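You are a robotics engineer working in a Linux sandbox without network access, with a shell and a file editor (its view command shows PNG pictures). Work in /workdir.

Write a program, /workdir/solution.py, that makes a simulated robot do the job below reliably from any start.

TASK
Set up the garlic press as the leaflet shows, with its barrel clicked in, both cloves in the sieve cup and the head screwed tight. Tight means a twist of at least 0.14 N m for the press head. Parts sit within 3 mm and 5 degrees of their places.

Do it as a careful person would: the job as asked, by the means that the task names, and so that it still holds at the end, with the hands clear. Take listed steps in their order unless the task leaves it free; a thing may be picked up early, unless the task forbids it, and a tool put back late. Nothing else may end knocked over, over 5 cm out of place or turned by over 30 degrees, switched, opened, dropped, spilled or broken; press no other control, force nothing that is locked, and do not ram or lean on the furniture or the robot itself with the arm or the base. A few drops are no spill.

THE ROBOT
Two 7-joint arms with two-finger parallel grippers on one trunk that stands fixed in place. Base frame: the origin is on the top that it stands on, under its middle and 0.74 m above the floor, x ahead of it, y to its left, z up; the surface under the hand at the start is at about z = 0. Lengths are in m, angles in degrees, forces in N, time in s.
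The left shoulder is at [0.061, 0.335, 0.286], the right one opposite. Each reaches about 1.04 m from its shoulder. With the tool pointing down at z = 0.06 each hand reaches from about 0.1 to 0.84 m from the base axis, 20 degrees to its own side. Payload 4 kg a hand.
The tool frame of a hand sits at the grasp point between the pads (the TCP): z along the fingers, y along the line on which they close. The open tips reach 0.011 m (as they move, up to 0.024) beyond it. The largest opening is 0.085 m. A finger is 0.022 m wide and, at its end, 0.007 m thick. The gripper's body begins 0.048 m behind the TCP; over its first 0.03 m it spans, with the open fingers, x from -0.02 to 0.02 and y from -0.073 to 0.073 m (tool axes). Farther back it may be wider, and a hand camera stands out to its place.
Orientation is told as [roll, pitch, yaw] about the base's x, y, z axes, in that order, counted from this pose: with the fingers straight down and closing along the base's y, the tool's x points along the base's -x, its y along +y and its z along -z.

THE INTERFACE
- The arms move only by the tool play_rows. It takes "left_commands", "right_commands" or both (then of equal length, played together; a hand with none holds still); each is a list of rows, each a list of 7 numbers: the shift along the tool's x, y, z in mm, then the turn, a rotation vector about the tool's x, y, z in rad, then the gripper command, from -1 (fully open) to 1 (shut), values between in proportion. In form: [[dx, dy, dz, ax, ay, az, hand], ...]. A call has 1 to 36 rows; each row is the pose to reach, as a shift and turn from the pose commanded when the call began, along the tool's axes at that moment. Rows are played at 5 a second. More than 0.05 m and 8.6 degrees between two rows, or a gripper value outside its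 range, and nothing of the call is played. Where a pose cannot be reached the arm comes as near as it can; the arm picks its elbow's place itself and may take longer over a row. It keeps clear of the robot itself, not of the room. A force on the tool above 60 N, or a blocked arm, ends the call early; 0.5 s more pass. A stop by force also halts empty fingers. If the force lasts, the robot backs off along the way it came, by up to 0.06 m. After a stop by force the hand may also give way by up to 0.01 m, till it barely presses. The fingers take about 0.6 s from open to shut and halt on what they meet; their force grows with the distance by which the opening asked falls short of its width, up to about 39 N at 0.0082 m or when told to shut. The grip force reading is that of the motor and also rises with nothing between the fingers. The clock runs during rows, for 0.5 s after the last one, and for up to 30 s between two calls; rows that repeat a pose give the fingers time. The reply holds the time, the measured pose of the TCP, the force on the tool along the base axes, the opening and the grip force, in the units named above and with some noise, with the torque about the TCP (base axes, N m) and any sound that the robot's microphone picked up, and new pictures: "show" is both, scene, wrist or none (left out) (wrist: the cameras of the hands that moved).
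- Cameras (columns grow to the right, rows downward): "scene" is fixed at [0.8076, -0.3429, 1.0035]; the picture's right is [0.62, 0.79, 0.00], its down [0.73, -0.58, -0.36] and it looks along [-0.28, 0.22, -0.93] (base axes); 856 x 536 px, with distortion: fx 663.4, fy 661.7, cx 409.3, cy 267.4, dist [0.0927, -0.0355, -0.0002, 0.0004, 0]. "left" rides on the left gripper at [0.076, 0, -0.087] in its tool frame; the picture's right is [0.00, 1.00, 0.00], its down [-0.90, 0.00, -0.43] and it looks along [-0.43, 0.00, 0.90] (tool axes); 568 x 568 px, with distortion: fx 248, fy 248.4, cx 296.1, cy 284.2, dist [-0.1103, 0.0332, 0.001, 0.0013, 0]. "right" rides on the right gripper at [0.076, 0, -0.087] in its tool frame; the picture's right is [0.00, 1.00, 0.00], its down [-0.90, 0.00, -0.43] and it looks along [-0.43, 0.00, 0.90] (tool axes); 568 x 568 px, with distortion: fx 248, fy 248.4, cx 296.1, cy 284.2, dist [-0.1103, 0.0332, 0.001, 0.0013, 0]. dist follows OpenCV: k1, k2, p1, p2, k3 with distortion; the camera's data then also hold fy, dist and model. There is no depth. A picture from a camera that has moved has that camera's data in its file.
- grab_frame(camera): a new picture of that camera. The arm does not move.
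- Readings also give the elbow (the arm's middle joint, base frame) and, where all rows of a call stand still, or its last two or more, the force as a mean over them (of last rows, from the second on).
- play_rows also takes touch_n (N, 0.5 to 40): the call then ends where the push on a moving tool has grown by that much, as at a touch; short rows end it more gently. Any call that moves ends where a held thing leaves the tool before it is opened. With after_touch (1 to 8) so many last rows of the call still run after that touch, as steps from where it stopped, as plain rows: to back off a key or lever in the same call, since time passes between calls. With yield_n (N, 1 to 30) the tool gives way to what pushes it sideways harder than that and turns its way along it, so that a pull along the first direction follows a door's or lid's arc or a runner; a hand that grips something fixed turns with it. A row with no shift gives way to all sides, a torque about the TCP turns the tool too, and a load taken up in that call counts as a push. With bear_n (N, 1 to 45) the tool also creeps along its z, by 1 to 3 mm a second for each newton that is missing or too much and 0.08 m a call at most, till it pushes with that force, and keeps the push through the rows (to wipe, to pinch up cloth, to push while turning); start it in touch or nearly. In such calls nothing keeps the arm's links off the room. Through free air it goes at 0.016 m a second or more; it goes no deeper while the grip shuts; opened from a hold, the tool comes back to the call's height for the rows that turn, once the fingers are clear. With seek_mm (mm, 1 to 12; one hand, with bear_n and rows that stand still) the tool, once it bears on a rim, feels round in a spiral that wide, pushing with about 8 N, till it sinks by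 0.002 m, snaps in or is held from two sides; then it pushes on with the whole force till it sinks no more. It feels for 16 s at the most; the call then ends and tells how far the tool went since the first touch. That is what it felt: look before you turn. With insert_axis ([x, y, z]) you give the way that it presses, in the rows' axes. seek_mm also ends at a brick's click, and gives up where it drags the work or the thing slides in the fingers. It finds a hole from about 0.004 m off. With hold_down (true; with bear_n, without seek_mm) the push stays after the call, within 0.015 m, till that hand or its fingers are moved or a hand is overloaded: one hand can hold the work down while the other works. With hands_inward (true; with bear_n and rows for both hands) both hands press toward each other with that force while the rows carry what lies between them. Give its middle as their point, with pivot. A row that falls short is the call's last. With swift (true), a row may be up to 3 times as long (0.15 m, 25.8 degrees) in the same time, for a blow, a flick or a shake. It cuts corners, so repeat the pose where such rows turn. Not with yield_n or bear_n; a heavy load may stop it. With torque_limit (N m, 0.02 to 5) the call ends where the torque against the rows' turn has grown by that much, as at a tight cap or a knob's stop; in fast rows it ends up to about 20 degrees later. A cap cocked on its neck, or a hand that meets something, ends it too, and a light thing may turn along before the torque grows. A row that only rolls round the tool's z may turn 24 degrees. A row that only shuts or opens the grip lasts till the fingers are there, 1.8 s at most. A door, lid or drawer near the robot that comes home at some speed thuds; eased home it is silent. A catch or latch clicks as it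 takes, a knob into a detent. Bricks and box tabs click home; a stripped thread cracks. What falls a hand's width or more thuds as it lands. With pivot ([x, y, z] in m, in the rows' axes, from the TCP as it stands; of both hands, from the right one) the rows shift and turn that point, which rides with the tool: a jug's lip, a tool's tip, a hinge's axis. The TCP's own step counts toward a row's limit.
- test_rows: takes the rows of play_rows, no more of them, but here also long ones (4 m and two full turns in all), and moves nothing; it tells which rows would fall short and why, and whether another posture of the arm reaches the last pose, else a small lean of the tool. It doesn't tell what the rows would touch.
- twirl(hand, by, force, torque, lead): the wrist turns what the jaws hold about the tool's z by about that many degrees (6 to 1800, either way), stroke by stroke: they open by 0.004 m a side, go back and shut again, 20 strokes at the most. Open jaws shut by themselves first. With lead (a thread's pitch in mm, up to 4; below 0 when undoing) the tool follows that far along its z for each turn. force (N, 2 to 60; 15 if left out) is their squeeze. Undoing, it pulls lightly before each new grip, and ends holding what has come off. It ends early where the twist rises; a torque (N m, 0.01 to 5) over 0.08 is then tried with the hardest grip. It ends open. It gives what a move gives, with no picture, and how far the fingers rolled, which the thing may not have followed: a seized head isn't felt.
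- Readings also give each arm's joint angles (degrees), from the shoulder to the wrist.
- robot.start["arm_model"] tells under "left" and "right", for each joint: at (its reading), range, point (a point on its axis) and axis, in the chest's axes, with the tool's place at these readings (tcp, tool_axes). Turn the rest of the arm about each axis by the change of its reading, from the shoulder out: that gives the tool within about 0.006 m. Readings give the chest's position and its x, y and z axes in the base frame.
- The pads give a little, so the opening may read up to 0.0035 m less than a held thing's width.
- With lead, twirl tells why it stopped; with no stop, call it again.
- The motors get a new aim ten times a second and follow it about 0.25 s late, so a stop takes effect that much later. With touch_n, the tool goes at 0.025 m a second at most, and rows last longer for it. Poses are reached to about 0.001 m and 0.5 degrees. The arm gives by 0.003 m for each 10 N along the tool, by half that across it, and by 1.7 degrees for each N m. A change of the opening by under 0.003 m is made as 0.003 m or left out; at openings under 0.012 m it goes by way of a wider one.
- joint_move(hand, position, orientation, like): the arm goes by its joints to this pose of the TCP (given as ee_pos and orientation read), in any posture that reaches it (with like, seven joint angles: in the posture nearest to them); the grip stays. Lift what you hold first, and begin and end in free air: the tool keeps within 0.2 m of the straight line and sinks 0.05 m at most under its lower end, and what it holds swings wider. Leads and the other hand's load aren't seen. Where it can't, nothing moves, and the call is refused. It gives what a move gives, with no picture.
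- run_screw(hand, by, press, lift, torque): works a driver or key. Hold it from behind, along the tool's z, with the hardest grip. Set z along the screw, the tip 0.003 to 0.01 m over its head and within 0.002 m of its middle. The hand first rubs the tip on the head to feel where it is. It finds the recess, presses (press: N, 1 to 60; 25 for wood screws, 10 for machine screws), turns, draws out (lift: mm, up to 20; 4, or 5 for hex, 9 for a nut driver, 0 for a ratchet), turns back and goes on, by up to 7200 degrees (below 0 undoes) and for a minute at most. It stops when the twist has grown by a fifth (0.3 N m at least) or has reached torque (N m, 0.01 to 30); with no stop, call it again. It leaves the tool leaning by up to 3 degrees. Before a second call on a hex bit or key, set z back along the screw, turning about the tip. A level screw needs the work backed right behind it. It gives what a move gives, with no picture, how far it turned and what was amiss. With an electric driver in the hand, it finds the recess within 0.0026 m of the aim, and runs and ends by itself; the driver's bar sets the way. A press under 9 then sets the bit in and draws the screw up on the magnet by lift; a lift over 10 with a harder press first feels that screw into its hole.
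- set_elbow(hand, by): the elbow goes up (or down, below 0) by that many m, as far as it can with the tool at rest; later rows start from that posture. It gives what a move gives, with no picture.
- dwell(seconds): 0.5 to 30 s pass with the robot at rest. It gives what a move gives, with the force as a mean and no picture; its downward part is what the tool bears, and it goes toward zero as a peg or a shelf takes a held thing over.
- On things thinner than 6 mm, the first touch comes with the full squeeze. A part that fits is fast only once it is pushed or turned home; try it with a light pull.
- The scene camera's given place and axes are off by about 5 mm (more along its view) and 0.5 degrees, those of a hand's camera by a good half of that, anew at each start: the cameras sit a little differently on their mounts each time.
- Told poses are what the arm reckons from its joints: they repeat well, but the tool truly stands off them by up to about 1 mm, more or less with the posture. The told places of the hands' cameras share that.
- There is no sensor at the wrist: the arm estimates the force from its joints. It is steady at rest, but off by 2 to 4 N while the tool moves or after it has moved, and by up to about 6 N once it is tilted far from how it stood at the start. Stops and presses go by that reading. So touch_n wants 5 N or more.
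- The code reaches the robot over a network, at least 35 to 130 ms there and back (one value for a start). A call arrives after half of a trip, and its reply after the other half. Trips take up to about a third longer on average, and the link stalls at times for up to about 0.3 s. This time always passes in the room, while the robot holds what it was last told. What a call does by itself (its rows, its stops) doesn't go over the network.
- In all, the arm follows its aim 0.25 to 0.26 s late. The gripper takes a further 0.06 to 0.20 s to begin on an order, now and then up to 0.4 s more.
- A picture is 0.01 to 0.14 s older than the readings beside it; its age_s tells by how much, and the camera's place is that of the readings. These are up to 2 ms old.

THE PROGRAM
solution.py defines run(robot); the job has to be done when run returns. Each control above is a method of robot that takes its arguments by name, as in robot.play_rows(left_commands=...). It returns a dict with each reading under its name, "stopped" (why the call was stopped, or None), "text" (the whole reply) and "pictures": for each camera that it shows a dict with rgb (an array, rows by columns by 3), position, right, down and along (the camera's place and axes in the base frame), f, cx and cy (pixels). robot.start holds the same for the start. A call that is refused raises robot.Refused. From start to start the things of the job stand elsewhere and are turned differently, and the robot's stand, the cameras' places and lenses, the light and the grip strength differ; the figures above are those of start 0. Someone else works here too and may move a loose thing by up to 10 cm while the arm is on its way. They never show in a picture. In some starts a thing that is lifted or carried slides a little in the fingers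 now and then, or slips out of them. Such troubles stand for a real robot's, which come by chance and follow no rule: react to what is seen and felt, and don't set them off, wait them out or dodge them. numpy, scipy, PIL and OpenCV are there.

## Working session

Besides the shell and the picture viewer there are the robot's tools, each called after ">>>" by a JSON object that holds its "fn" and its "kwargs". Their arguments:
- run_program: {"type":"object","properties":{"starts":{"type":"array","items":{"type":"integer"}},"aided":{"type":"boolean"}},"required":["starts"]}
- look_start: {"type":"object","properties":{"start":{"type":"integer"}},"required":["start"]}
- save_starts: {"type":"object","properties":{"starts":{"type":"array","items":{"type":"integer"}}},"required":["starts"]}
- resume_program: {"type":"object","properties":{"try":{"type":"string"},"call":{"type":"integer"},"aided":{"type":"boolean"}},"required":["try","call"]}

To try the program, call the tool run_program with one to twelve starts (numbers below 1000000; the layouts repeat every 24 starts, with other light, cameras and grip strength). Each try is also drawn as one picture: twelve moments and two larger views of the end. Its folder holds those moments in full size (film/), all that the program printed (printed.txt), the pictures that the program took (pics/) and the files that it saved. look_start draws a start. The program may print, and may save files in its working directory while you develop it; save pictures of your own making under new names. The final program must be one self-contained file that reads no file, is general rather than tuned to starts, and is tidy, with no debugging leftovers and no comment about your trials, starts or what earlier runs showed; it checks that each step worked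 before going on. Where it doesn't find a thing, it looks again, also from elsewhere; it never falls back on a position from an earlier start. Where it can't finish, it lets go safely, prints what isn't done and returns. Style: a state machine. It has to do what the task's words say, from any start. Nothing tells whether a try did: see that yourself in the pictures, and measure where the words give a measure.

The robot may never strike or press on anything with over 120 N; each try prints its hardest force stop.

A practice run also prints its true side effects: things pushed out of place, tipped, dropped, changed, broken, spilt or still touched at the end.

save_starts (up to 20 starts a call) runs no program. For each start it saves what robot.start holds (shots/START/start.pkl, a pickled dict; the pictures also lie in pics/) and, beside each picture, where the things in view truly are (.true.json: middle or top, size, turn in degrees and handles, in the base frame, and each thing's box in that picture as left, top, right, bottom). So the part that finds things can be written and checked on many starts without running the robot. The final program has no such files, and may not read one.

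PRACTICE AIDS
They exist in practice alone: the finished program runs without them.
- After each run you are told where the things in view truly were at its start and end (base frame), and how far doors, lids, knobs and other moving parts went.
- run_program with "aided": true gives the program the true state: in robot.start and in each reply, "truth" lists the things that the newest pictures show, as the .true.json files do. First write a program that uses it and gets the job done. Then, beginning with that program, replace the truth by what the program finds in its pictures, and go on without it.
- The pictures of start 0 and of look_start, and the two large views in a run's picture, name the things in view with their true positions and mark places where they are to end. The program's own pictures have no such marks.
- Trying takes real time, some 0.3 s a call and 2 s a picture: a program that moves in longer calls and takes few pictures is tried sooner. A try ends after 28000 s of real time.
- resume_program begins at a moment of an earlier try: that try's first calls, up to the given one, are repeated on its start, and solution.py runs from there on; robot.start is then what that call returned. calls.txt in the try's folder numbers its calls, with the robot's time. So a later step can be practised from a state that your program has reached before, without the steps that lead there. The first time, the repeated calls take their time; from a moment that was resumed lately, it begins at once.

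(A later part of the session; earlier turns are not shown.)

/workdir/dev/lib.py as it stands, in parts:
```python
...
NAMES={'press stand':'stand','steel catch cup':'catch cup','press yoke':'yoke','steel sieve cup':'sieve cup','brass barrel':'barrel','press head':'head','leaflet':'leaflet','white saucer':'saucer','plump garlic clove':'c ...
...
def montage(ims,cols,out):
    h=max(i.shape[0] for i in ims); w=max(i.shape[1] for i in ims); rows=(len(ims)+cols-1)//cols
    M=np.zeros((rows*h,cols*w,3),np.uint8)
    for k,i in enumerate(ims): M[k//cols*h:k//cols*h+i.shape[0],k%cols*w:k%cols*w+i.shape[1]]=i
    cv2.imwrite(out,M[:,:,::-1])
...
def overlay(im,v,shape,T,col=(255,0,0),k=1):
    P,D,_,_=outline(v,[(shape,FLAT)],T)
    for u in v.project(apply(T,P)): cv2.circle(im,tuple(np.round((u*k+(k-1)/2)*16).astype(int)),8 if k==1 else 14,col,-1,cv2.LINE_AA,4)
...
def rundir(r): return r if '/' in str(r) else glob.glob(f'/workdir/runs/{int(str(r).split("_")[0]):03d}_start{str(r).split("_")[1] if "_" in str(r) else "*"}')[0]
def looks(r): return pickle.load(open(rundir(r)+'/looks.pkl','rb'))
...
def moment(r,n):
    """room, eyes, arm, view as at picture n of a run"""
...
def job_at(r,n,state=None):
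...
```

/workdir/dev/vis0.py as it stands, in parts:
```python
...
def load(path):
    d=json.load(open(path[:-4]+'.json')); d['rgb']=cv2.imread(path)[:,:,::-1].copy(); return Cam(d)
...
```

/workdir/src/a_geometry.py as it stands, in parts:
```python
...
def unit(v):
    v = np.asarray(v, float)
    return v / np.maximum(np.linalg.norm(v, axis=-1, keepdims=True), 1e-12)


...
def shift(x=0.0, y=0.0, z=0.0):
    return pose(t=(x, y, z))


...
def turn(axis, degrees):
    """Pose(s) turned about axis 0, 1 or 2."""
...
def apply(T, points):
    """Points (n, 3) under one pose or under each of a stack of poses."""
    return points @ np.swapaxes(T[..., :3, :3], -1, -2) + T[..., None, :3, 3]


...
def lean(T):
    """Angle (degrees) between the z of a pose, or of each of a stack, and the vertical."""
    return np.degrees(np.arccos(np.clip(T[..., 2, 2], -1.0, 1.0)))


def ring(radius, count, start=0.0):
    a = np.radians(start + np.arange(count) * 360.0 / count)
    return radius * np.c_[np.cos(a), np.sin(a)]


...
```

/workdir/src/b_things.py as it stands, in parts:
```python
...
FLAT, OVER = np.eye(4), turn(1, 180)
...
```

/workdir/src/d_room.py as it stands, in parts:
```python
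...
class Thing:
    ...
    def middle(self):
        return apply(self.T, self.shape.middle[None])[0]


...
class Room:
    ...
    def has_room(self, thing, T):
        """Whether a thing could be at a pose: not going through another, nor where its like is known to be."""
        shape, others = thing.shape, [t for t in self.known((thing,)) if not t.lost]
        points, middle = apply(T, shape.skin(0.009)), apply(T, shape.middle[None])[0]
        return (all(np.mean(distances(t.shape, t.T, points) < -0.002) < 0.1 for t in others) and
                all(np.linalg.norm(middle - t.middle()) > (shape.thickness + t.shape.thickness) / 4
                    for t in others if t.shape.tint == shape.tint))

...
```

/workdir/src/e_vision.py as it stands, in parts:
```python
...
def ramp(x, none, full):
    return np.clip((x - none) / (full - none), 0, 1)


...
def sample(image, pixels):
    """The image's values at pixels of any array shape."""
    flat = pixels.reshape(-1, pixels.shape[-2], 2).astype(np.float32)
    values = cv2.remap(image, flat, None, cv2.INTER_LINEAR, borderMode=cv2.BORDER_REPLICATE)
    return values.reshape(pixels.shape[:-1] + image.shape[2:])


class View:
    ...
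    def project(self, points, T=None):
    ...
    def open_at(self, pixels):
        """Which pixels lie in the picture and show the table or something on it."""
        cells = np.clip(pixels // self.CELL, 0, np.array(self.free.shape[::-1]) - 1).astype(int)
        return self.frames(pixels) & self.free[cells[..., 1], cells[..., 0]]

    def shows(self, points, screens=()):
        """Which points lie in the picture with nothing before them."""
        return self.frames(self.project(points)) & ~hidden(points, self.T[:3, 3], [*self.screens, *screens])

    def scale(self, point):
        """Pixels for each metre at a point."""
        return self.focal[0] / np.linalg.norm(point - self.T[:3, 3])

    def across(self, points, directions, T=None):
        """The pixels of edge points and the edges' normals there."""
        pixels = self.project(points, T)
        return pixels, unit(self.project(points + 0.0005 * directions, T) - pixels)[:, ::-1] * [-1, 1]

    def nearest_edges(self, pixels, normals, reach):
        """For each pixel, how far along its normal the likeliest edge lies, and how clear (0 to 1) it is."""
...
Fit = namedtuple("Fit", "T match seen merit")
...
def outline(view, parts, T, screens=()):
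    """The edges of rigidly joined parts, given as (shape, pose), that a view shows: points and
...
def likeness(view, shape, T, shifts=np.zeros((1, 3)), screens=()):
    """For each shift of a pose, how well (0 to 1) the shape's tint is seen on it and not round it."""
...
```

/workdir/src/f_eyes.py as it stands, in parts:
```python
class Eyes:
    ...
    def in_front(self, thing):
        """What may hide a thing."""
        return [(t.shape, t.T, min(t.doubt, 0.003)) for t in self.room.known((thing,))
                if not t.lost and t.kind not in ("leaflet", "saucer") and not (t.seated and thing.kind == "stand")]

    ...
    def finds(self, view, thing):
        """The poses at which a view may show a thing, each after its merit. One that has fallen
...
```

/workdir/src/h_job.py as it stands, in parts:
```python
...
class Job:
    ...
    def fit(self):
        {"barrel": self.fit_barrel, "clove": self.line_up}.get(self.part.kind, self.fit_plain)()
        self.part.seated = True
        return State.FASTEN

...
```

```bash
cd /workdir && cat dev/show.py dev/pics.py dev/lg.sh; dev/lg.sh 38_33 190 236 '^\[[ 0-9.]*\]     (play|joint)' | cut -c1-190 | head -70
```

```text
from lib import *
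# show.py run  n:thing ...   -> tmp/m.png (raw | fit)
ims=[]
for a in sys.argv[2:]:
    n,name=a.split(':'); room,eyes,arm,v=moment(sys.argv[1],int(n))
    if not name: ims+=[cv2.resize(v.rgb.astype(np.uint8),(400,400) if arm else (400,250)),cv2.resize(classmap(v),(400,400) if arm else (400,250))]; continue
    t=[t for k,t in room.things.items() if k.startswith(name)][0]
    if arm and arm.load is t:
        try: eyes.in_hand(v,arm)
        except Trouble as e: print(e)
        f=fit([v],[(t.shape,FLAT)],t.T,np.full(6,1e-5),screens=eyes.in_front(t),reach=2)[0]
    else: f=fit([v],room.parts(t),t.T,screens=eyes.in_front(t),reach=8)[0]
    print(a,f'm{f.match:.2f} s{f.seen:.2f} M{f.merit:.1f}',np.round(1000*f.T[:3,3],1))
    ims+=showfit(v,room.parts(t),f.T,eyes.in_front(t))
montage(ims,4,'/workdir/tmp/m.png')
import sys, glob, cv2, numpy as np
# pics.py RUN_START n n n ... -> tmp/m.png : the program's pictures by log number (centre crop with :c)
from lib import *
ims = []
for a in sys.argv[2:]:
    room, eyes, arm, v = moment(sys.argv[1], int(a.split(':')[0]))
    im = v.rgb.astype(np.uint8)
    if arm: im = im[20:400, 100:480]
    ims.append(cv2.resize(im, (330, 330)))
montage(ims, 4, '/workdir/tmp/m.png')
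#!/bin/bash
# lg.sh run from to [regex to drop]
f=$(ls -d /workdir/runs/$(printf %03d ${1%%_*})_start$( [[ $1 == *_* ]] && echo ${1##*_} || echo '*' ) | head -1)/log.txt
awk -v a=$2 -v b=$3 '{n=substr($0,2,index($0,"]")-2); split(n,x," "); if (x[1]+0>=a && x[1]+0<=b) print}' $f | grep -vE "${4:-XXXX}" | sed -E 's/^\[ *([0-9]+) +[0-9.]+\] +/\1 /; s/, /,/g; s/ true tilt/ tt/' | cut -c1-210
190 pic left
190 follow stand True m0.76 s0.33 M2.5 (225.4,89.6,0.0) lean0.0 yaw87.1 d0.9   ERR[-0.6 -0.4  0. ] tt0 yaw-93.0
190 search sieve cup m0.61 s1.00 M1.3 (352.5,-64.0,20.0) lean90.0 yaw51.3  ERR[-1.7 -1.8  0. ] tt90 yaw141.0
190 STATE PLAN sieve cup
190 plan right w40 a75 tilt15 c2.1+3.5 STAGE (320.0,-100.0,0.0) lean0.0 yaw150.0
192 STATE APPROACH sieve cup
196 pic right
196 follow stand True m0.76 s0.64 M5.7 (227.2,88.3,0.0) lean0.0 yaw86.8 d0.9   ERR[ 1.2 -1.7  0. ] tt0 yaw-93.0
196 follow sieve cup True m0.60 s1.00 M3.2 (354.8,-63.0,20.0) lean90.0 yaw51.4 d1.3   ERR[ 0.6 -0.8  0. ] tt90 yaw141.0
198 pic right
198 follow stand True m0.84 s0.31 M3.4 (227.9,88.9,0.0) lean0.0 yaw87.1 d0.9   ERR[ 1.9 -1.1  0. ] tt0 yaw-93.0
198 follow sieve cup True m0.60 s1.00 M3.3 (354.3,-63.4,20.0) lean90.0 yaw52.1 d1.3   ERR[-0.2 -1.   0. ] tt90 yaw141.0
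198 STATE GRASP sieve cup
202 STATE CARRY sieve cup
203 TROUBLE carry Dropped('the sieve cup slipped out of the fingers')
203 STATE RECOVER sieve cup
206 STATE NEXT sieve cup
206 STATE SEARCH sieve cup
208 pic right
208 follow stand True m0.80 s1.00 M8.0 (226.8,88.5,0.0) lean0.0 yaw87.2 d0.9   ERR[ 0.8 -1.5  0. ] tt0 yaw-93.0
208 search sieve cup m0.83 s1.00 M5.6 (322.6,-90.8,0.0) lean0.0 yaw-0.0  ERR[ 1.6 -0.8  0. ] tt180 yaw83.0
208 STATE NEXT sieve cup
208 STATE INSPECT sieve cup
210 pic right
210 follow stand True m0.82 s0.35 M3.1 (226.3,89.2,0.0) lean0.0 yaw87.1 d0.9   ERR[ 0.3 -0.8  0. ] tt0 yaw-93.0
210 search sieve cup m0.67 s1.00 M4.1 (322.4,-89.8,0.0) lean0.0 yaw-0.0  ERR[1.4 0.2 0. ] tt180 yaw83.0
210 STATE PLAN sieve cup
210 plan right w40 a0 tilt0 c0.3+1.5 SEAT (226.2,89.3,88.0) lean0.0 yaw71.9
210 STATE APPROACH sieve cup
214 pic right
214 follow stand True m0.70 s0.51 M3.6 (226.4,89.3,0.0) lean0.0 yaw87.0 d0.9   ERR[ 0.4 -0.7  0. ] tt0 yaw-93.0
214 follow sieve cup True m0.69 s1.00 M4.2 (322.4,-89.9,0.0) lean0.0 yaw-0.0 d1.0   ERR[1.4 0.1 0. ] tt180 yaw83.0
216 pic right
216 follow stand True m0.73 s0.24 M1.8 (226.8,89.0,0.0) lean0.0 yaw86.7 d0.9   ERR[ 0.8 -1.   0. ] tt0 yaw-93.0
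216 follow sieve cup True m0.67 s1.00 M4.1 (322.5,-90.0,0.0) lean0.0 yaw-0.0 d0.8   ERR[1.5 0.  0. ] tt180 yaw83.0
216 STATE GRASP sieve cup
220 STATE CARRY sieve cup
222 STATE FIT sieve cup
223 pic right
223 in_hand True m0.71 s0.77 M3.4 m0.73 s0.76 M3.5 vs nominal [ 0.1 -0.   0.6  0.   0.   0. ] (226.3,89.0,140.7) lean0.3 yaw71.7   ERR[ 0.2  1.  -0.3] tt180 yaw154.0
223 follow stand True m0.76 s0.78 M5.9 (227.1,90.4,0.0) lean0.0 yaw87.0 d1.2   ERR[1.1 0.4 0. ] tt0 yaw-93.0
225 pic right
225 in_hand True m0.71 s0.77 M3.4 m0.73 s0.76 M3.5 vs nominal [ 0.1 -0.   0.6  0.   0.   0. ] (227.1,90.8,129.8) lean0.4 yaw72.0   ERR[ 0.2  0.7 -0.2] tt180 yaw155.0
225 follow stand True m0.75 s0.76 M5.6 (227.1,90.4,0.0) lean0.0 yaw87.0 d1.2   ERR[1.1 0.4 0. ] tt0 yaw-93.0
227 STATE FASTEN sieve cup
227 STATE RELEASE sieve cup
229 STATE CHECK sieve cup
232 pic right
232 follow stand True m0.76 s1.00 M7.7 (227.4,89.9,0.0) lean0.0 yaw87.0 d1.2   ERR[ 1.4 -0.1  0. ] tt0 yaw-93.0
232 measure sieve cup ['m0.83 s0.63 M3.6 (-0.4,0.3,0.0) lean0.0 yaw-0.0']   ERR[ 0.4  0.9 -0. ] tt180 yaw153.0
232 STATE NEXT sieve cup
232 STATE INSPECT first clove
234 pic right
234 follow stand True m0.90 s0.23 M2.2 (228.4,90.3,0.0) lean0.0 yaw86.9 d1.2   ERR[2.4 0.3 0. ] tt0 yaw-93.0
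234 search first clove m0.82 s1.00 M2.0 (197.0,291.8,11.2) lean0.0 yaw173.2  ERR[1.  0.8 0.2] tt9 yaw-97.0
234 STATE PLAN first clove
234 plan right w14 a15 tilt15 c4.5+1.4 SEAT (227.4,89.9,122.0) lean0.0 yaw-168.0
234 STATE APPROACH first clove
```

```bash
cd /workdir && dev/py dev/show.py 38_33 208:sieve 210:sieve 216:sieve 232:sieve 190:sieve 198:sieve
```

```text
208:sieve m0.02 s1.00 M-2.1 [351.  -87.4  19.7]
210:sieve m0.67 s1.00 M4.1 [322.4 -89.8   0. ]
216:sieve m0.67 s1.00 M4.1 [322.5 -90.    0. ]
232:sieve m0.80 s0.68 M3.6 [227.2  89.5  61. ]
190:sieve m0.49 s1.00 M0.9 [380.9 -28.5  20. ]
198:sieve m0.60 s1.00 M3.2 [354.3 -63.4  20. ]
```

View /workdir/tmp/m.png

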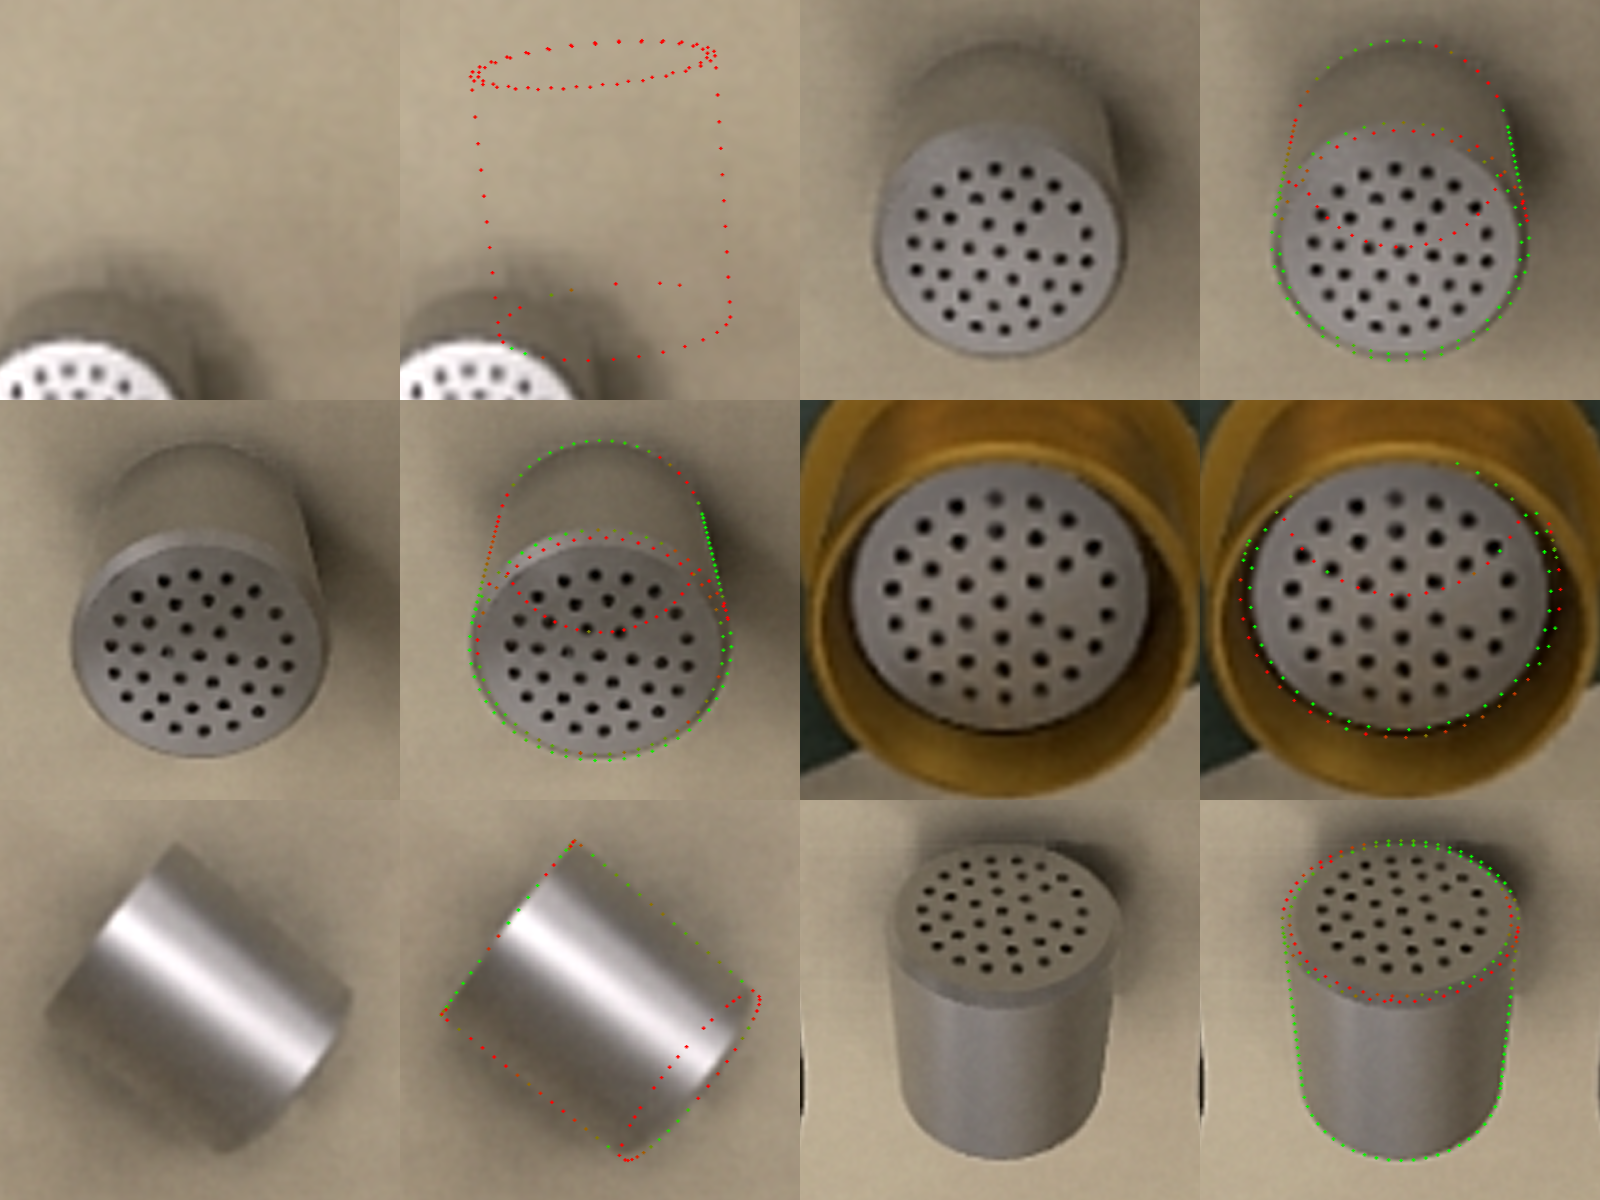

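```bash
cd /workdir && cat > dev/t_holes.py <<'E'
from lib import *
ims=[]
for run,n in [('38_33',210),('38_33',216),('38_33',225),('38_33',232)]:
    room,eyes,arm,v=moment(run,n); t=room.things['sieve cup']
    f=fit([v],[(t.shape,FLAT)],t.T,screens=eyes.in_front(t),reach=5)[0] if arm.load is not t else Fit(t.T,0,0,0)
    g=np.stack(np.meshgrid(np.arange(-200,200)/1e4*1.1,np.arange(-200,200)/1e4*1.1,[0.044]),-1)[:,:,0]
    im=sample(v.rgb,v.project(apply(f.T,g.reshape(-1,3))).reshape(400,400,2)).astype(np.uint8).copy()
    for r in (5,10,15,20): cv2.circle(im,(200,200),int(r*10/1.1),(255,0,0),1)
    ims.append(im)
montage(ims,4,'/workdir/tmp/m.png')
E
dev/py dev/t_holes.py
```

```text
(no output)
```

View /workdir/tmp/m.png

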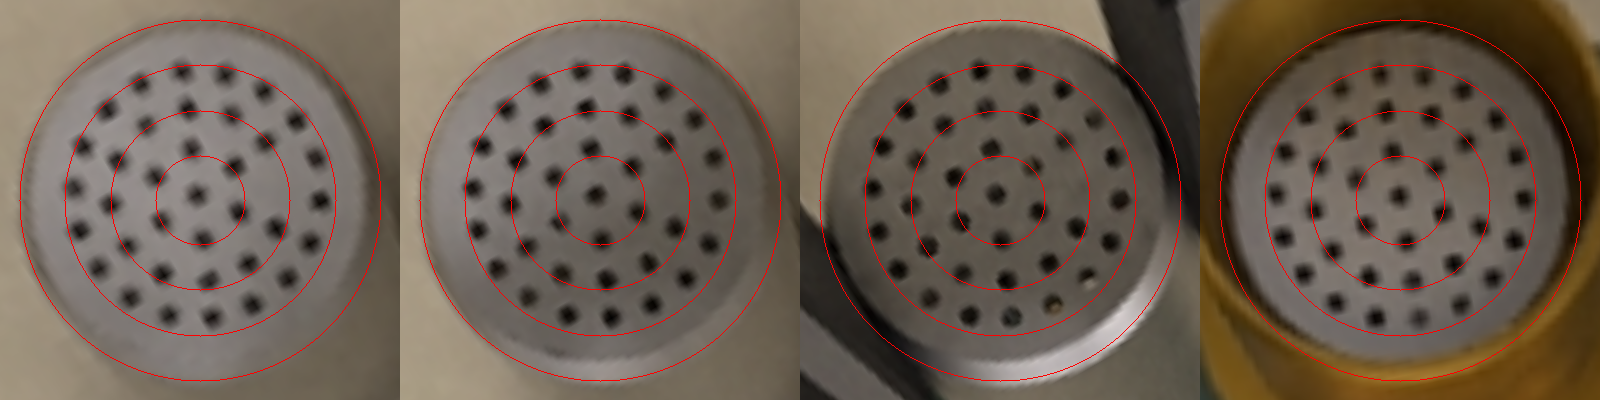

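```bash
cd /workdir && cat > dev/t_holes.py <<'E'
from lib import *
def holes(view,T,level):
    circle=np.c_[ring(0.0137,72),np.full(72,level)]
    nudges=np.stack(np.meshgrid(*[np.arange(-3,4)*0.0005]*2,[0]),-1).reshape(-1,1,3)
    shade=sample(view.detail[...,0].copy(),view.project(apply(T,circle+nudges)))
    return np.abs(np.fft.rfft(shade)[:,18]).max()/72
rows=[]
for d in sorted(glob.glob('/workdir/runs/03[4-8]_*')):
    try: L=looks(d)
    except Exception as e: continue
    for n,l in L.items():
        ts=[t for t in l['truth'] if t['name']=='steel sieve cup']
        if not ts or l['side']=='scene' or l['things']['head']['seated']: continue
        t=ts[0]; c=np.array(t['centre'])
        if np.linalg.norm(c-l['T'][:3,3])>0.42: continue
        if t['tilt']<5 and (n%3 or d<'/workdir/runs/036'): continue
        room,eyes,arm,v=moment(d,n); th=room.things['sieve cup']; sh=th.shape
        if not v.shows(c[None])[0]: continue
        T=shift(*c)@turn(2,t['yaw']+90)@turn(1,t['tilt'])@shift(*-sh.middle)
        f=fit([v],[(sh,FLAT)],T,screens=eyes.in_front(th),reach=5)[0]
        if f.match<0.4: continue
        cs=unit(v.T[:3,3]-c)@f.T[:3,2]
        level=0.044 if cs>0 else 0.0
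        e=apply(f.T,np.array([[0,0,level]]))[0]; cos=unit(v.T[:3,3]-e)@f.T[:3,2]*np.sign(cs)
        rows.append((d[-12:],n,t['tilt'],'mouth' if cs>0 else 'bottom',round(cos,2),round(v.scale(e)/1000,2),round(holes(v,f.T,level),3)))
up=[r for r in rows if r[2]<5]
print(len(up),'upright: top',sorted(up,key=lambda r:-r[-1])[:6])
for r in rows:
    if r[2]>=5: print(*r)
E
time dev/py dev/t_holes.py | cut -c1-600 | head -70
```

```text
90 upright: top [('/038_start21', 345, 0, 'mouth', np.float64(0.96), np.float64(1.49), np.float32(0.02)), ('/036_start13', 156, 0, 'mouth', np.float64(0.86), np.float64(1.54), np.float32(0.019)), ('/036_start13', 60, 0, 'mouth', np.float64(0.91), np.float64(1.04), np.float32(0.017)), ('/037_start18', 198, 0, 'mouth', np.float64(0.97), np.float64(1.59), np.float32(0.017)), ('/038_start22', 117, 0, 'mouth', np.float64(0.93), np.float64(1.19), np.float32(0.017)), ('/036_start14', 81, 0, 'mouth', np.float64(0.86), np.float64(1.12), np.float32(0.016))]
/037_start21 183 90 bottom 0.16 0.74 0.001
/037_start21 185 90 mouth -0.05 1.13 0.001
/037_start21 189 90 mouth 0.92 1.25 0.004
/037_start21 191 90 mouth 0.96 1.63 0.008
/037_start22 150 90 mouth 0.06 0.62 0.002
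/037_start22 158 90 bottom 0.16 1.15 0.005
/038_start21 252 90 bottom 0.28 1.17 0.005
/038_start21 257 90 mouth 0.61 0.86 0.001
/038_start21 260 90 mouth 0.52 0.9 0.001
/038_start21 263 90 mouth -0.01 1.13 0.001
/038_start21 267 90 mouth 0.59 1.26 0.001
/038_start21 269 90 mouth 0.68 1.63 0.002
/038_start22 187 90 bottom 0.12 0.66 0.002
/038_start22 207 90 bottom 0.26 0.64 0.001
/038_start33 123 90 mouth 0.22 1.16 0.009
/038_start33 126 90 bottom 0.07 0.68 0.003
/038_start33 131 90 bottom 0.23 0.73 0.009
/038_start33 137 90 mouth 0.26 1.16 0.009
/038_start33 141 90 mouth 0.06 1.2 0.002
/038_start33 143 90 mouth 0.14 1.55 0.004
/038_start33 145 90 mouth 0.14 1.55 0.005
/038_start33 152 90 mouth 0.35 1.12 0.011
/038_start33 156 90 mouth -0.05 1.2 0.002
/038_start33 160 90 mouth -0.0 1.57 0.001
/038_start33 162 90 mouth 0.0 1.56 0.001
/038_start33 168 90 mouth 0.08 2.06 0.006
/038_start33 174 90 bottom 0.03 1.13 0.003
/038_start33 178 90 mouth -0.1 1.17 0.001
/038_start33 182 90 mouth -0.03 1.13 0.001
/038_start33 186 90 bottom 0.13 1.19 0.002
/038_start33 190 90 mouth -0.02 1.13 0.001
/038_start33 196 90 bottom 0.58 1.22 0.057
/038_start33 198 90 bottom 0.68 1.56 0.12
/038_start33 208 180 bottom 0.97 0.78 0.045
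/038_start33 210 180 bottom 0.91 1.24 0.127
/038_start33 214 180 bottom 0.93 1.24 0.12
/038_start33 216 180 bottom 0.88 1.6 0.157
/038_start33 223 180 bottom 0.79 2.06 0.144
/038_start33 225 180 bottom 0.8 2.06 0.173
/038_start33 232 180 bottom 0.91 1.38 0.135
/038_start33 248 180 bottom 0.79 1.52 0.155
/038_start33 250 180 bottom 0.75 1.59 0.134
/038_start33 256 180 bottom 0.99 1.5 0.094
/038_start33 279 180 bottom 0.99 1.5 0.046
/038_start33 328 180 bottom 0.47 0.86 0.003
/038_start33 384 180 bottom 0.89 1.48 0.008
/038_start33 519 180 bottom 0.89 1.46 0.012
/038_start33 525 180 bottom 0.88 1.44 0.014
real	1m37.750s
user	2m6.503s
sys	0m1.917s
```

```bash
cd /workdir && dev/lg.sh 38_22 183 280 '\] +(play|joint|pic|STATE (NEXT|RECOVER))|follow stand' | cut -c1-150 | head -60; echo; dev/lg.sh 38_21 192 270 '\] +(play|joint|pic|STATE (NEXT|RECOVER))|follow stand' | cut -c1-150 | head -50
```

```text
184 TROUBLE carry Dropped('the sieve cup slipped out of the fingers')
185 STATE SEARCH sieve cup
187 search sieve cup m0.89 s0.93 M5.7 (245.4,15.6,35.0) lean90.0 yaw-98.6  ERR[-224.9  -11.1   15. ] tt90 yaw-145.0
187 STATE INSPECT sieve cup
189 search sieve cup m0.86 s0.92 M5.4 (245.3,14.7,42.0) lean90.0 yaw-99.2  ERR[-225.2  -12.1   22. ] tt90 yaw-145.0
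189 STATE PLAN sieve cup
189 plan right w40 a45 tilt52 c7.2+3.8 SEAT (258.9,55.4,88.0) lean0.0 yaw5.6
191 STATE APPROACH sieve cup
195 follow sieve cup False m0.23 s0.94 M-0.1 (239.4,10.7,42.0) lean90.0 yaw-91.8 d1.0   ERR[-228.3  -16.3   22. ] tt90 yaw-145.0
195 search sieve cup m0.49 s0.61 M1.4 (117.7,-15.6,20.0) lean90.0 yaw21.2  ERR[-328.8  -12.6    0. ] tt90 yaw-145.0
195 TROUBLE approach Trouble('the sieve cup or a neighbour has moved')
196 STATE INSPECT sieve cup
198 search sieve cup LOST
198 TROUBLE inspect Trouble("the sieve cup isn't where it was seen")
200 STATE SEARCH sieve cup
202 search sieve cup m0.50 s0.84 M1.2 (255.5,10.5,33.7) lean86.9 yaw-112.5  ERR[-219.9  -14.8   15. ] tt90 yaw-145.0
202 STATE INSPECT sieve cup
204 search sieve cup LOST
204 TROUBLE inspect Trouble("the sieve cup isn't where it was seen")
205 STATE SEARCH sieve cup
207 search sieve cup m0.81 s0.74 M3.9 (-55.2,-308.2,20.0) lean90.0 yaw128.5  ERR[-535.9 -295.9    0. ] tt90 yaw-145.0
207 STATE INSPECT sieve cup
210 search sieve cup m0.75 s0.72 M3.5 (-134.8,-95.9,20.0) lean90.0 yaw0.5  ERR[-579.8 -100.7    0. ] tt90 yaw-145.0
210 TROUBLE inspect Trouble('the sieve cup has moved')
211 STATE INSPECT sieve cup
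213 search sieve cup m0.57 s1.00 M3.1 (-96.6,-236.9,20.0) lean90.0 yaw-164.3  ERR[-584.8 -247.8    0. ] tt90 yaw-145.0
213 TROUBLE inspect Trouble('the sieve cup has moved')
217 STATE INSPECT sieve cup
220 search sieve cup m0.83 s1.00 M5.6 (-113.5,-441.7,20.0) lean90.0 yaw-0.4  ERR[-558.5 -446.8    0. ] tt90 yaw-145.0
220 TROUBLE inspect Trouble('the sieve cup has moved')
221 STATE INSPECT sieve cup
224 TROUBLE inspect Trouble('no free way for the left arm')
225 STATE INSPECT sieve cup
225 TROUBLE inspect Trouble('no free way for the left arm')
226 STATE INSPECT sieve cup
226 TROUBLE inspect Trouble('no free way for the left arm')
227 STATE INSPECT sieve cup
233 search sieve cup m0.87 s0.95 M5.4 (425.3,-589.6,24.2) lean101.9 yaw89.9  ERR[ -41.7 -573.    -0.4] tt90 yaw-145.0
233 TROUBLE inspect Trouble('the sieve cup has moved')
234 STATE INSPECT sieve cup
237 search sieve cup m0.54 s0.88 M2.4 (260.2,-603.6,20.0) lean90.0 yaw76.1  ERR[-201.5 -587.2    0. ] tt90 yaw-145.0
237 TROUBLE inspect Trouble('the sieve cup has moved')
238 STATE INSPECT sieve cup
240 search sieve cup m0.83 s1.00 M5.6 (160.2,-547.2,20.0) lean90.0 yaw-106.1  ERR[-312.9 -573.4    0. ] tt90 yaw-145.0
240 TROUBLE inspect Trouble('the sieve cup has moved')
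241 STATE INSPECT sieve cup
244 search sieve cup m0.65 s1.00 M3.8 (328.5,-564.2,20.0) lean90.0 yaw-77.1  ERR[-133.5 -590.7    0. ] tt90 yaw-145.0
244 TROUBLE inspect Trouble('the sieve cup has moved')
245 STATE INSPECT sieve cup
247 search sieve cup m0.75 s1.00 M4.8 (241.7,-596.4,20.0) lean90.0 yaw82.5  ERR[-222.5 -579.6    0. ] tt90 yaw-145.0
247 TROUBLE inspect Trouble('the sieve cup has moved')
248 STATE INSPECT sieve cup
250 search sieve cup m0.48 s0.68 M1.5 (-37.9,-505.1,20.0) lean90.0 yaw-83.2  ERR[-502.2 -532.     0. ] tt90 yaw-145.0
250 TROUBLE inspect Trouble('the sieve cup has moved')
251 STATE INSPECT sieve cup
254 search sieve cup m0.49 s0.85 M0.7 (117.3,-600.4,18.3) lean86.2 yaw88.8  ERR[-349.2 -583.5   -0.3] tt90 yaw-145.0
254 TROUBLE inspect Trouble('the sieve cup has moved')
255 STATE INSPECT sieve cup
257 search sieve cup m0.68 s1.00 M2.1 (52.3,-605.6,20.0) lean90.0 yaw75.9  ERR[-409.3 -589.2    0. ] tt90 yaw-145.0
257 TROUBLE inspect Trouble('the sieve cup has moved')

192 STATE CARRY sieve cup
193 DROPTEST sieve cup (581.2,-19.8,150.1) lean0.6 yaw35.2
195 TROUBLE carry Dropped('the sieve cup slipped out of the fingers')
196 STATE SEARCH sieve cup
198 search sieve cup m0.72 s0.99 M4.3 (290.4,-131.3,24.0) lean90.0 yaw94.6  ERR[-443.3  163.6    4. ] tt90 yaw-149.0
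198 STATE INSPECT sieve cup
200 search sieve cup LOST
200 TROUBLE inspect Trouble("the sieve cup isn't where it was seen")
201 STATE SEARCH sieve cup
203 search sieve cup m0.57 s0.99 M3.1 (274.1,-133.0,24.0) lean90.0 yaw93.3  ERR[-459.2  162.     4. ] tt90 yaw-149.0
203 STATE INSPECT sieve cup
205 search sieve cup m0.48 s0.99 M2.2 (280.4,-133.1,24.0) lean90.0 yaw90.7  ERR[-451.9  161.9    4. ] tt90 yaw-149.0
205 STATE PLAN sieve cup
205 plan right w40 a60 tilt30 c2.7+3.1 STAGE (320.0,0.0,0.0) lean0.0 yaw150.0
205 STATE APPROACH sieve cup
209 follow sieve cup False m0.22 s1.00 M-0.2 (279.1,-130.1,24.0) lean90.0 yaw90.2 d1.0   ERR[-453.   164.9    4. ] tt90 yaw-149.0
209 search sieve cup m0.47 s1.00 M0.8 (272.5,-90.8,24.0) lean90.0 yaw-45.6  ERR[-444.1  166.5    4. ] tt90 yaw-149.0
209 TROUBLE approach Trouble('the sieve cup or a neighbour has moved')
210 STATE INSPECT sieve cup
212 search sieve cup LOST
212 TROUBLE inspect Trouble("the sieve cup isn't where it was seen")
213 STATE SEARCH sieve cup
215 search sieve cup m0.55 s0.99 M2.9 (280.4,-132.8,24.0) lean90.0 yaw89.5  ERR[-451.4  162.2    4. ] tt90 yaw-149.0
215 STATE INSPECT sieve cup
217 search sieve cup m0.48 s1.00 M2.2 (274.6,-155.6,25.6) lean93.5 yaw-39.0  ERR[-440.3  103.6    4.2] tt90 yaw-149.0
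217 TROUBLE inspect Trouble('the sieve cup has moved')
218 STATE INSPECT sieve cup
220 search sieve cup m0.46 s0.99 M2.0 (272.4,-152.3,24.0) lean90.0 yaw-77.9  ERR[-455.    99.1    4. ] tt90 yaw-149.0
220 STATE PLAN sieve cup
220 plan left w40 a75 tilt15 c3.3+3.6 STAGE (580.0,-160.0,0.0) lean0.0 yaw30.0
223 follow sieve cup None m0.09 s0.55 M-0.3 (271.2,-146.9,24.0) lean90.0 yaw-77.0 d1.0   ERR[-455.8  104.6    4. ] tt90 yaw-149.0
231 follow sieve cup None m0.06 s0.51 M-0.4 (275.5,-153.9,24.0) lean90.0 yaw-79.5 d1.0   ERR[-452.5   97.5    4. ] tt90 yaw-149.0
231 calibrated [ 0.68 -2.92 -2.12 -0.21  0.02  0.22] m0.70 s0.99 M31.0
231 STATE INSPECT sieve cup
233 search sieve cup m0.49 s0.98 M0.9 (275.7,-144.3,24.0) lean90.0 yaw57.8  ERR[-444.6  147.4    4. ] tt90 yaw-149.0
233 TROUBLE inspect Trouble('the sieve cup has moved')
234 STATE INSPECT sieve cup
236 search sieve cup m0.52 s0.99 M2.5 (278.8,-141.8,24.0) lean90.0 yaw8.1  ERR[-431.5  134.2    4. ] tt90 yaw-149.0
236 STATE PLAN sieve cup
236 plan left w40 a45 tilt45 c3.0+2.6 SEAT (528.1,-8.7,88.0) lean0.0 yaw58.5
236 STATE APPROACH sieve cup
240 follow sieve cup False m0.34 s1.00 M0.8 (278.5,-141.0,24.0) lean90.0 yaw9.7 d1.0   ERR[-431.8  135.7    4. ] tt90 yaw-149.0
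240 search sieve cup LOST
240 TROUBLE approach Trouble("the sieve cup isn't seen before the hand")
241 STATE SEARCH sieve cup
243 search sieve cup m0.61 s0.99 M3.5 (275.2,-135.1,24.0) lean90.0 yaw44.6  ERR[-441.1  153.4    4. ] tt90 yaw-149.0
243 STATE INSPECT sieve cup
245 search sieve cup m0.54 s1.00 M0.9 (269.5,-140.2,24.0) lean90.0 yaw101.6  ERR[-466.9  154.3    4. ] tt90 yaw-149.0
245 STATE PLAN sieve cup
245 plan left w40 a75 tilt15 c5.3+3.7 STAGE (420.0,-180.0,0.0) lean0.0 yaw-60.0
```

```bash
cd /workdir && cat > dev/shown.py <<'E'
from lib import *
# shown.py RUN_START:n ... -> the view n with the outline of the sieve cup (or :thing) as recorded afterwards
ims=[]
for a in sys.argv[1:]:
    run,n,*name=a.split(':'); n=int(n); name=name[0] if name else 'sieve'
    room,eyes,arm,v=moment(run,n)
    d=rundir(run); m=min(x[0] for x in pickle.load(open(d+'/snaps.pkl','rb')) if x[0]>=n)
    job=job_at(run,m); t=[t for k,t in job.things.items() if k.startswith(name)][0]
    im=v.rgb.astype(np.uint8).copy(); overlay(im,v,t.shape,t.T)
    ims.append(cv2.resize(im,(400,400) if arm else (400,250),interpolation=cv2.INTER_AREA))
montage(ims,4,'/workdir/tmp/m.png')
E
dev/py dev/shown.py 38_22:187 38_22:189 38_22:207 38_22:210 38_22:220 38_22:233 38_22:240 38_22:247 38_21:198 38_21:203 38_21:215 38_21:243
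```

```text
(no output)
```

View /workdir/tmp/m.png

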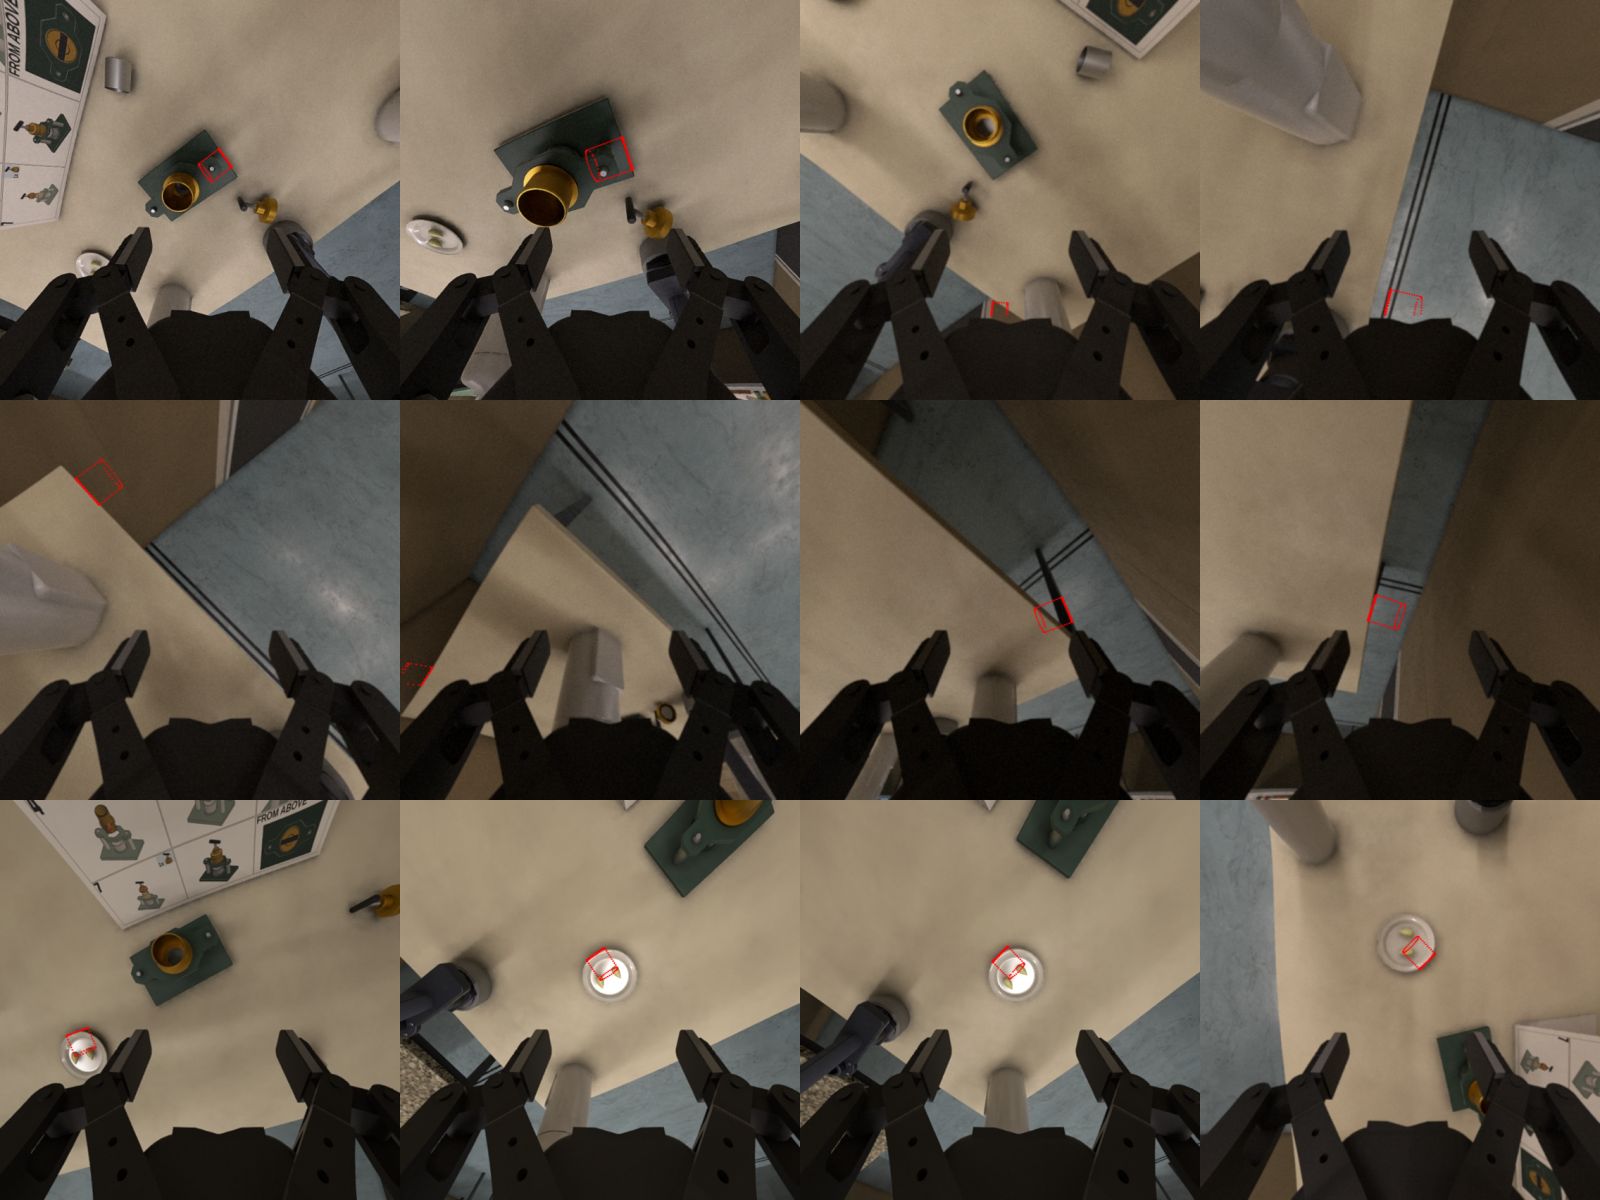

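```bash
cd /workdir && cat > dev/t_list.py <<'E'
from lib import *
for d in sorted(glob.glob('/workdir/runs/0[23][0-9]_*')):
    try: L=looks(d)
    except Exception as e: continue
    out={}
    for n,l in L.items():
        for t in l['truth']:
            nm=NAMES.get(t['name'])
            if nm in('catch cup','sieve cup','barrel','yoke') and t['tilt']>25 and not any(a['load']==nm for a in l['arms']): out.setdefault((nm,round(t['tilt']/10)*10),[]).append(n)
    if out: print(d[-12:],{k:(len(v),v[0],v[-1]) for k,v in out.items()})
E
dev/py dev/t_list.py
```

```text
s/029_start2 {('sieve cup', 90): (6, 141, 157)}
s/029_start5 {('sieve cup', 90): (1, 152, 152)}
/037_start21 {('sieve cup', 90): (4, 183, 191), ('catch cup', 80): (10, 280, 315), ('catch cup', 90): (1, 301, 301)}
/037_start22 {('sieve cup', 90): (4, 150, 158)}
/038_start21 {('catch cup', 80): (12, 56, 84), ('sieve cup', 90): (25, 198, 269)}
/038_start22 {('sieve cup', 90): (23, 187, 273)}
/038_start33 {('sieve cup', 90): (22, 121, 198), ('sieve cup', 180): (79, 208, 563)}
```

```bash
cd /workdir && cat > dev/t_false.py <<'E'
from lib import *
import multiprocessing as mp
JOBS=[('29_2','sieve cup',141,157),('29_5','sieve cup',152,152),('37_21','sieve cup',183,191),('37_21','catch cup',280,315),('37_22','sieve cup',150,158),
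      ('38_21','catch cup',56,84),('38_21','sieve cup',198,269),('38_22','sieve cup',187,273),('38_33','sieve cup',121,216)]
def feats(view,eyes,thing,T):
    screens=eyes.in_front(thing); shape=thing.shape
    P,D,seen,sp=outline(view,[(shape,FLAT)],T,screens)
    u,nrm=view.across(apply(T,P),D@T[:3,:3].T)
    slack=max(0.8,0.0005*view.scale(T[:3,3]))*1.4
    miss,clear=view.nearest_edges(u,nrm,2*slack); sup=clear*ramp(np.abs(miss),2*slack,slack); sure=np.linalg.norm(D,axis=1)
    def firm(w):
        d=ring(1,24)[:12]; c=(nrm@d.T)**4*w[:,None]
        return (sup@c/c.sum(0)).min()
    corners,ways=apply(T,shape.points),ring(1.0,24)
    outer=corners[np.argmax(view.project(corners)@ways.T,0)]
    around=view.project(outer)+ways*(2+0.25*shape.radius*view.scale(T[:3,3]))
    op=view.open_at(around)
    tab=(sample(view.table,around[None])[0]@op)/max(op.sum(),1)
    return dict(eq=sup.mean(),firm=firm(sure),firm1=firm(sure*0+1),tab=tab,alike=likeness(view,shape,T,screens=screens)[0],m=sure@sup/sure.sum(),seen=seen,scale=view.scale(T[:3,3])/1000)
def work(a):
    run,name,n=a
    room,eyes,arm,v=moment(run,n); th=room.things[name]
    if arm and arm.load: return []
    th.upset=True; th.lost=True
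    ts=[t for t in v.truth if NAMES.get(t['name'])==name]
    c=np.array(ts[0]['centre']) if ts else np.full(3,9.)
    out=[]
    for merit,T in eyes.finds(v,th):
        if not room.has_room(th,T): continue
        mid=apply(T,th.shape.middle[None])[0]; err=np.linalg.norm(mid-c)
        out.append(dict(run=run,n=n,name=name,side=arm.side if arm else 'scene',merit=merit,err=err,lean=lean(T),tilt=ts[0]['tilt'] if ts else -1,z=mid[2],T=T,**feats(v,eyes,th,T)))
    return out or [dict(run=run,n=n,name=name,none=True)]
if __name__=='__main__':
    jobs=[(r,name,n) for r,name,a,b in JOBS for n in looks(r) if a<=n<=b]
    with mp.Pool(2) as p: res=sum(p.map(work,jobs,1),[])
    pickle.dump(res,open('/workdir/tmp/false.pkl','wb')); print(len(jobs),len(res))
E
cat dev/py; time OMP_NUM_THREADS=1 OPENBLAS_NUM_THREADS=1 dev/py dev/t_false.py
```

```text
#!/bin/bash
PYTHONPATH=/workdir/dev:$PYTHONPATH exec python "$@"
113 710
real	5m3.045s
user	9m53.151s
sys	0m2.366s
```

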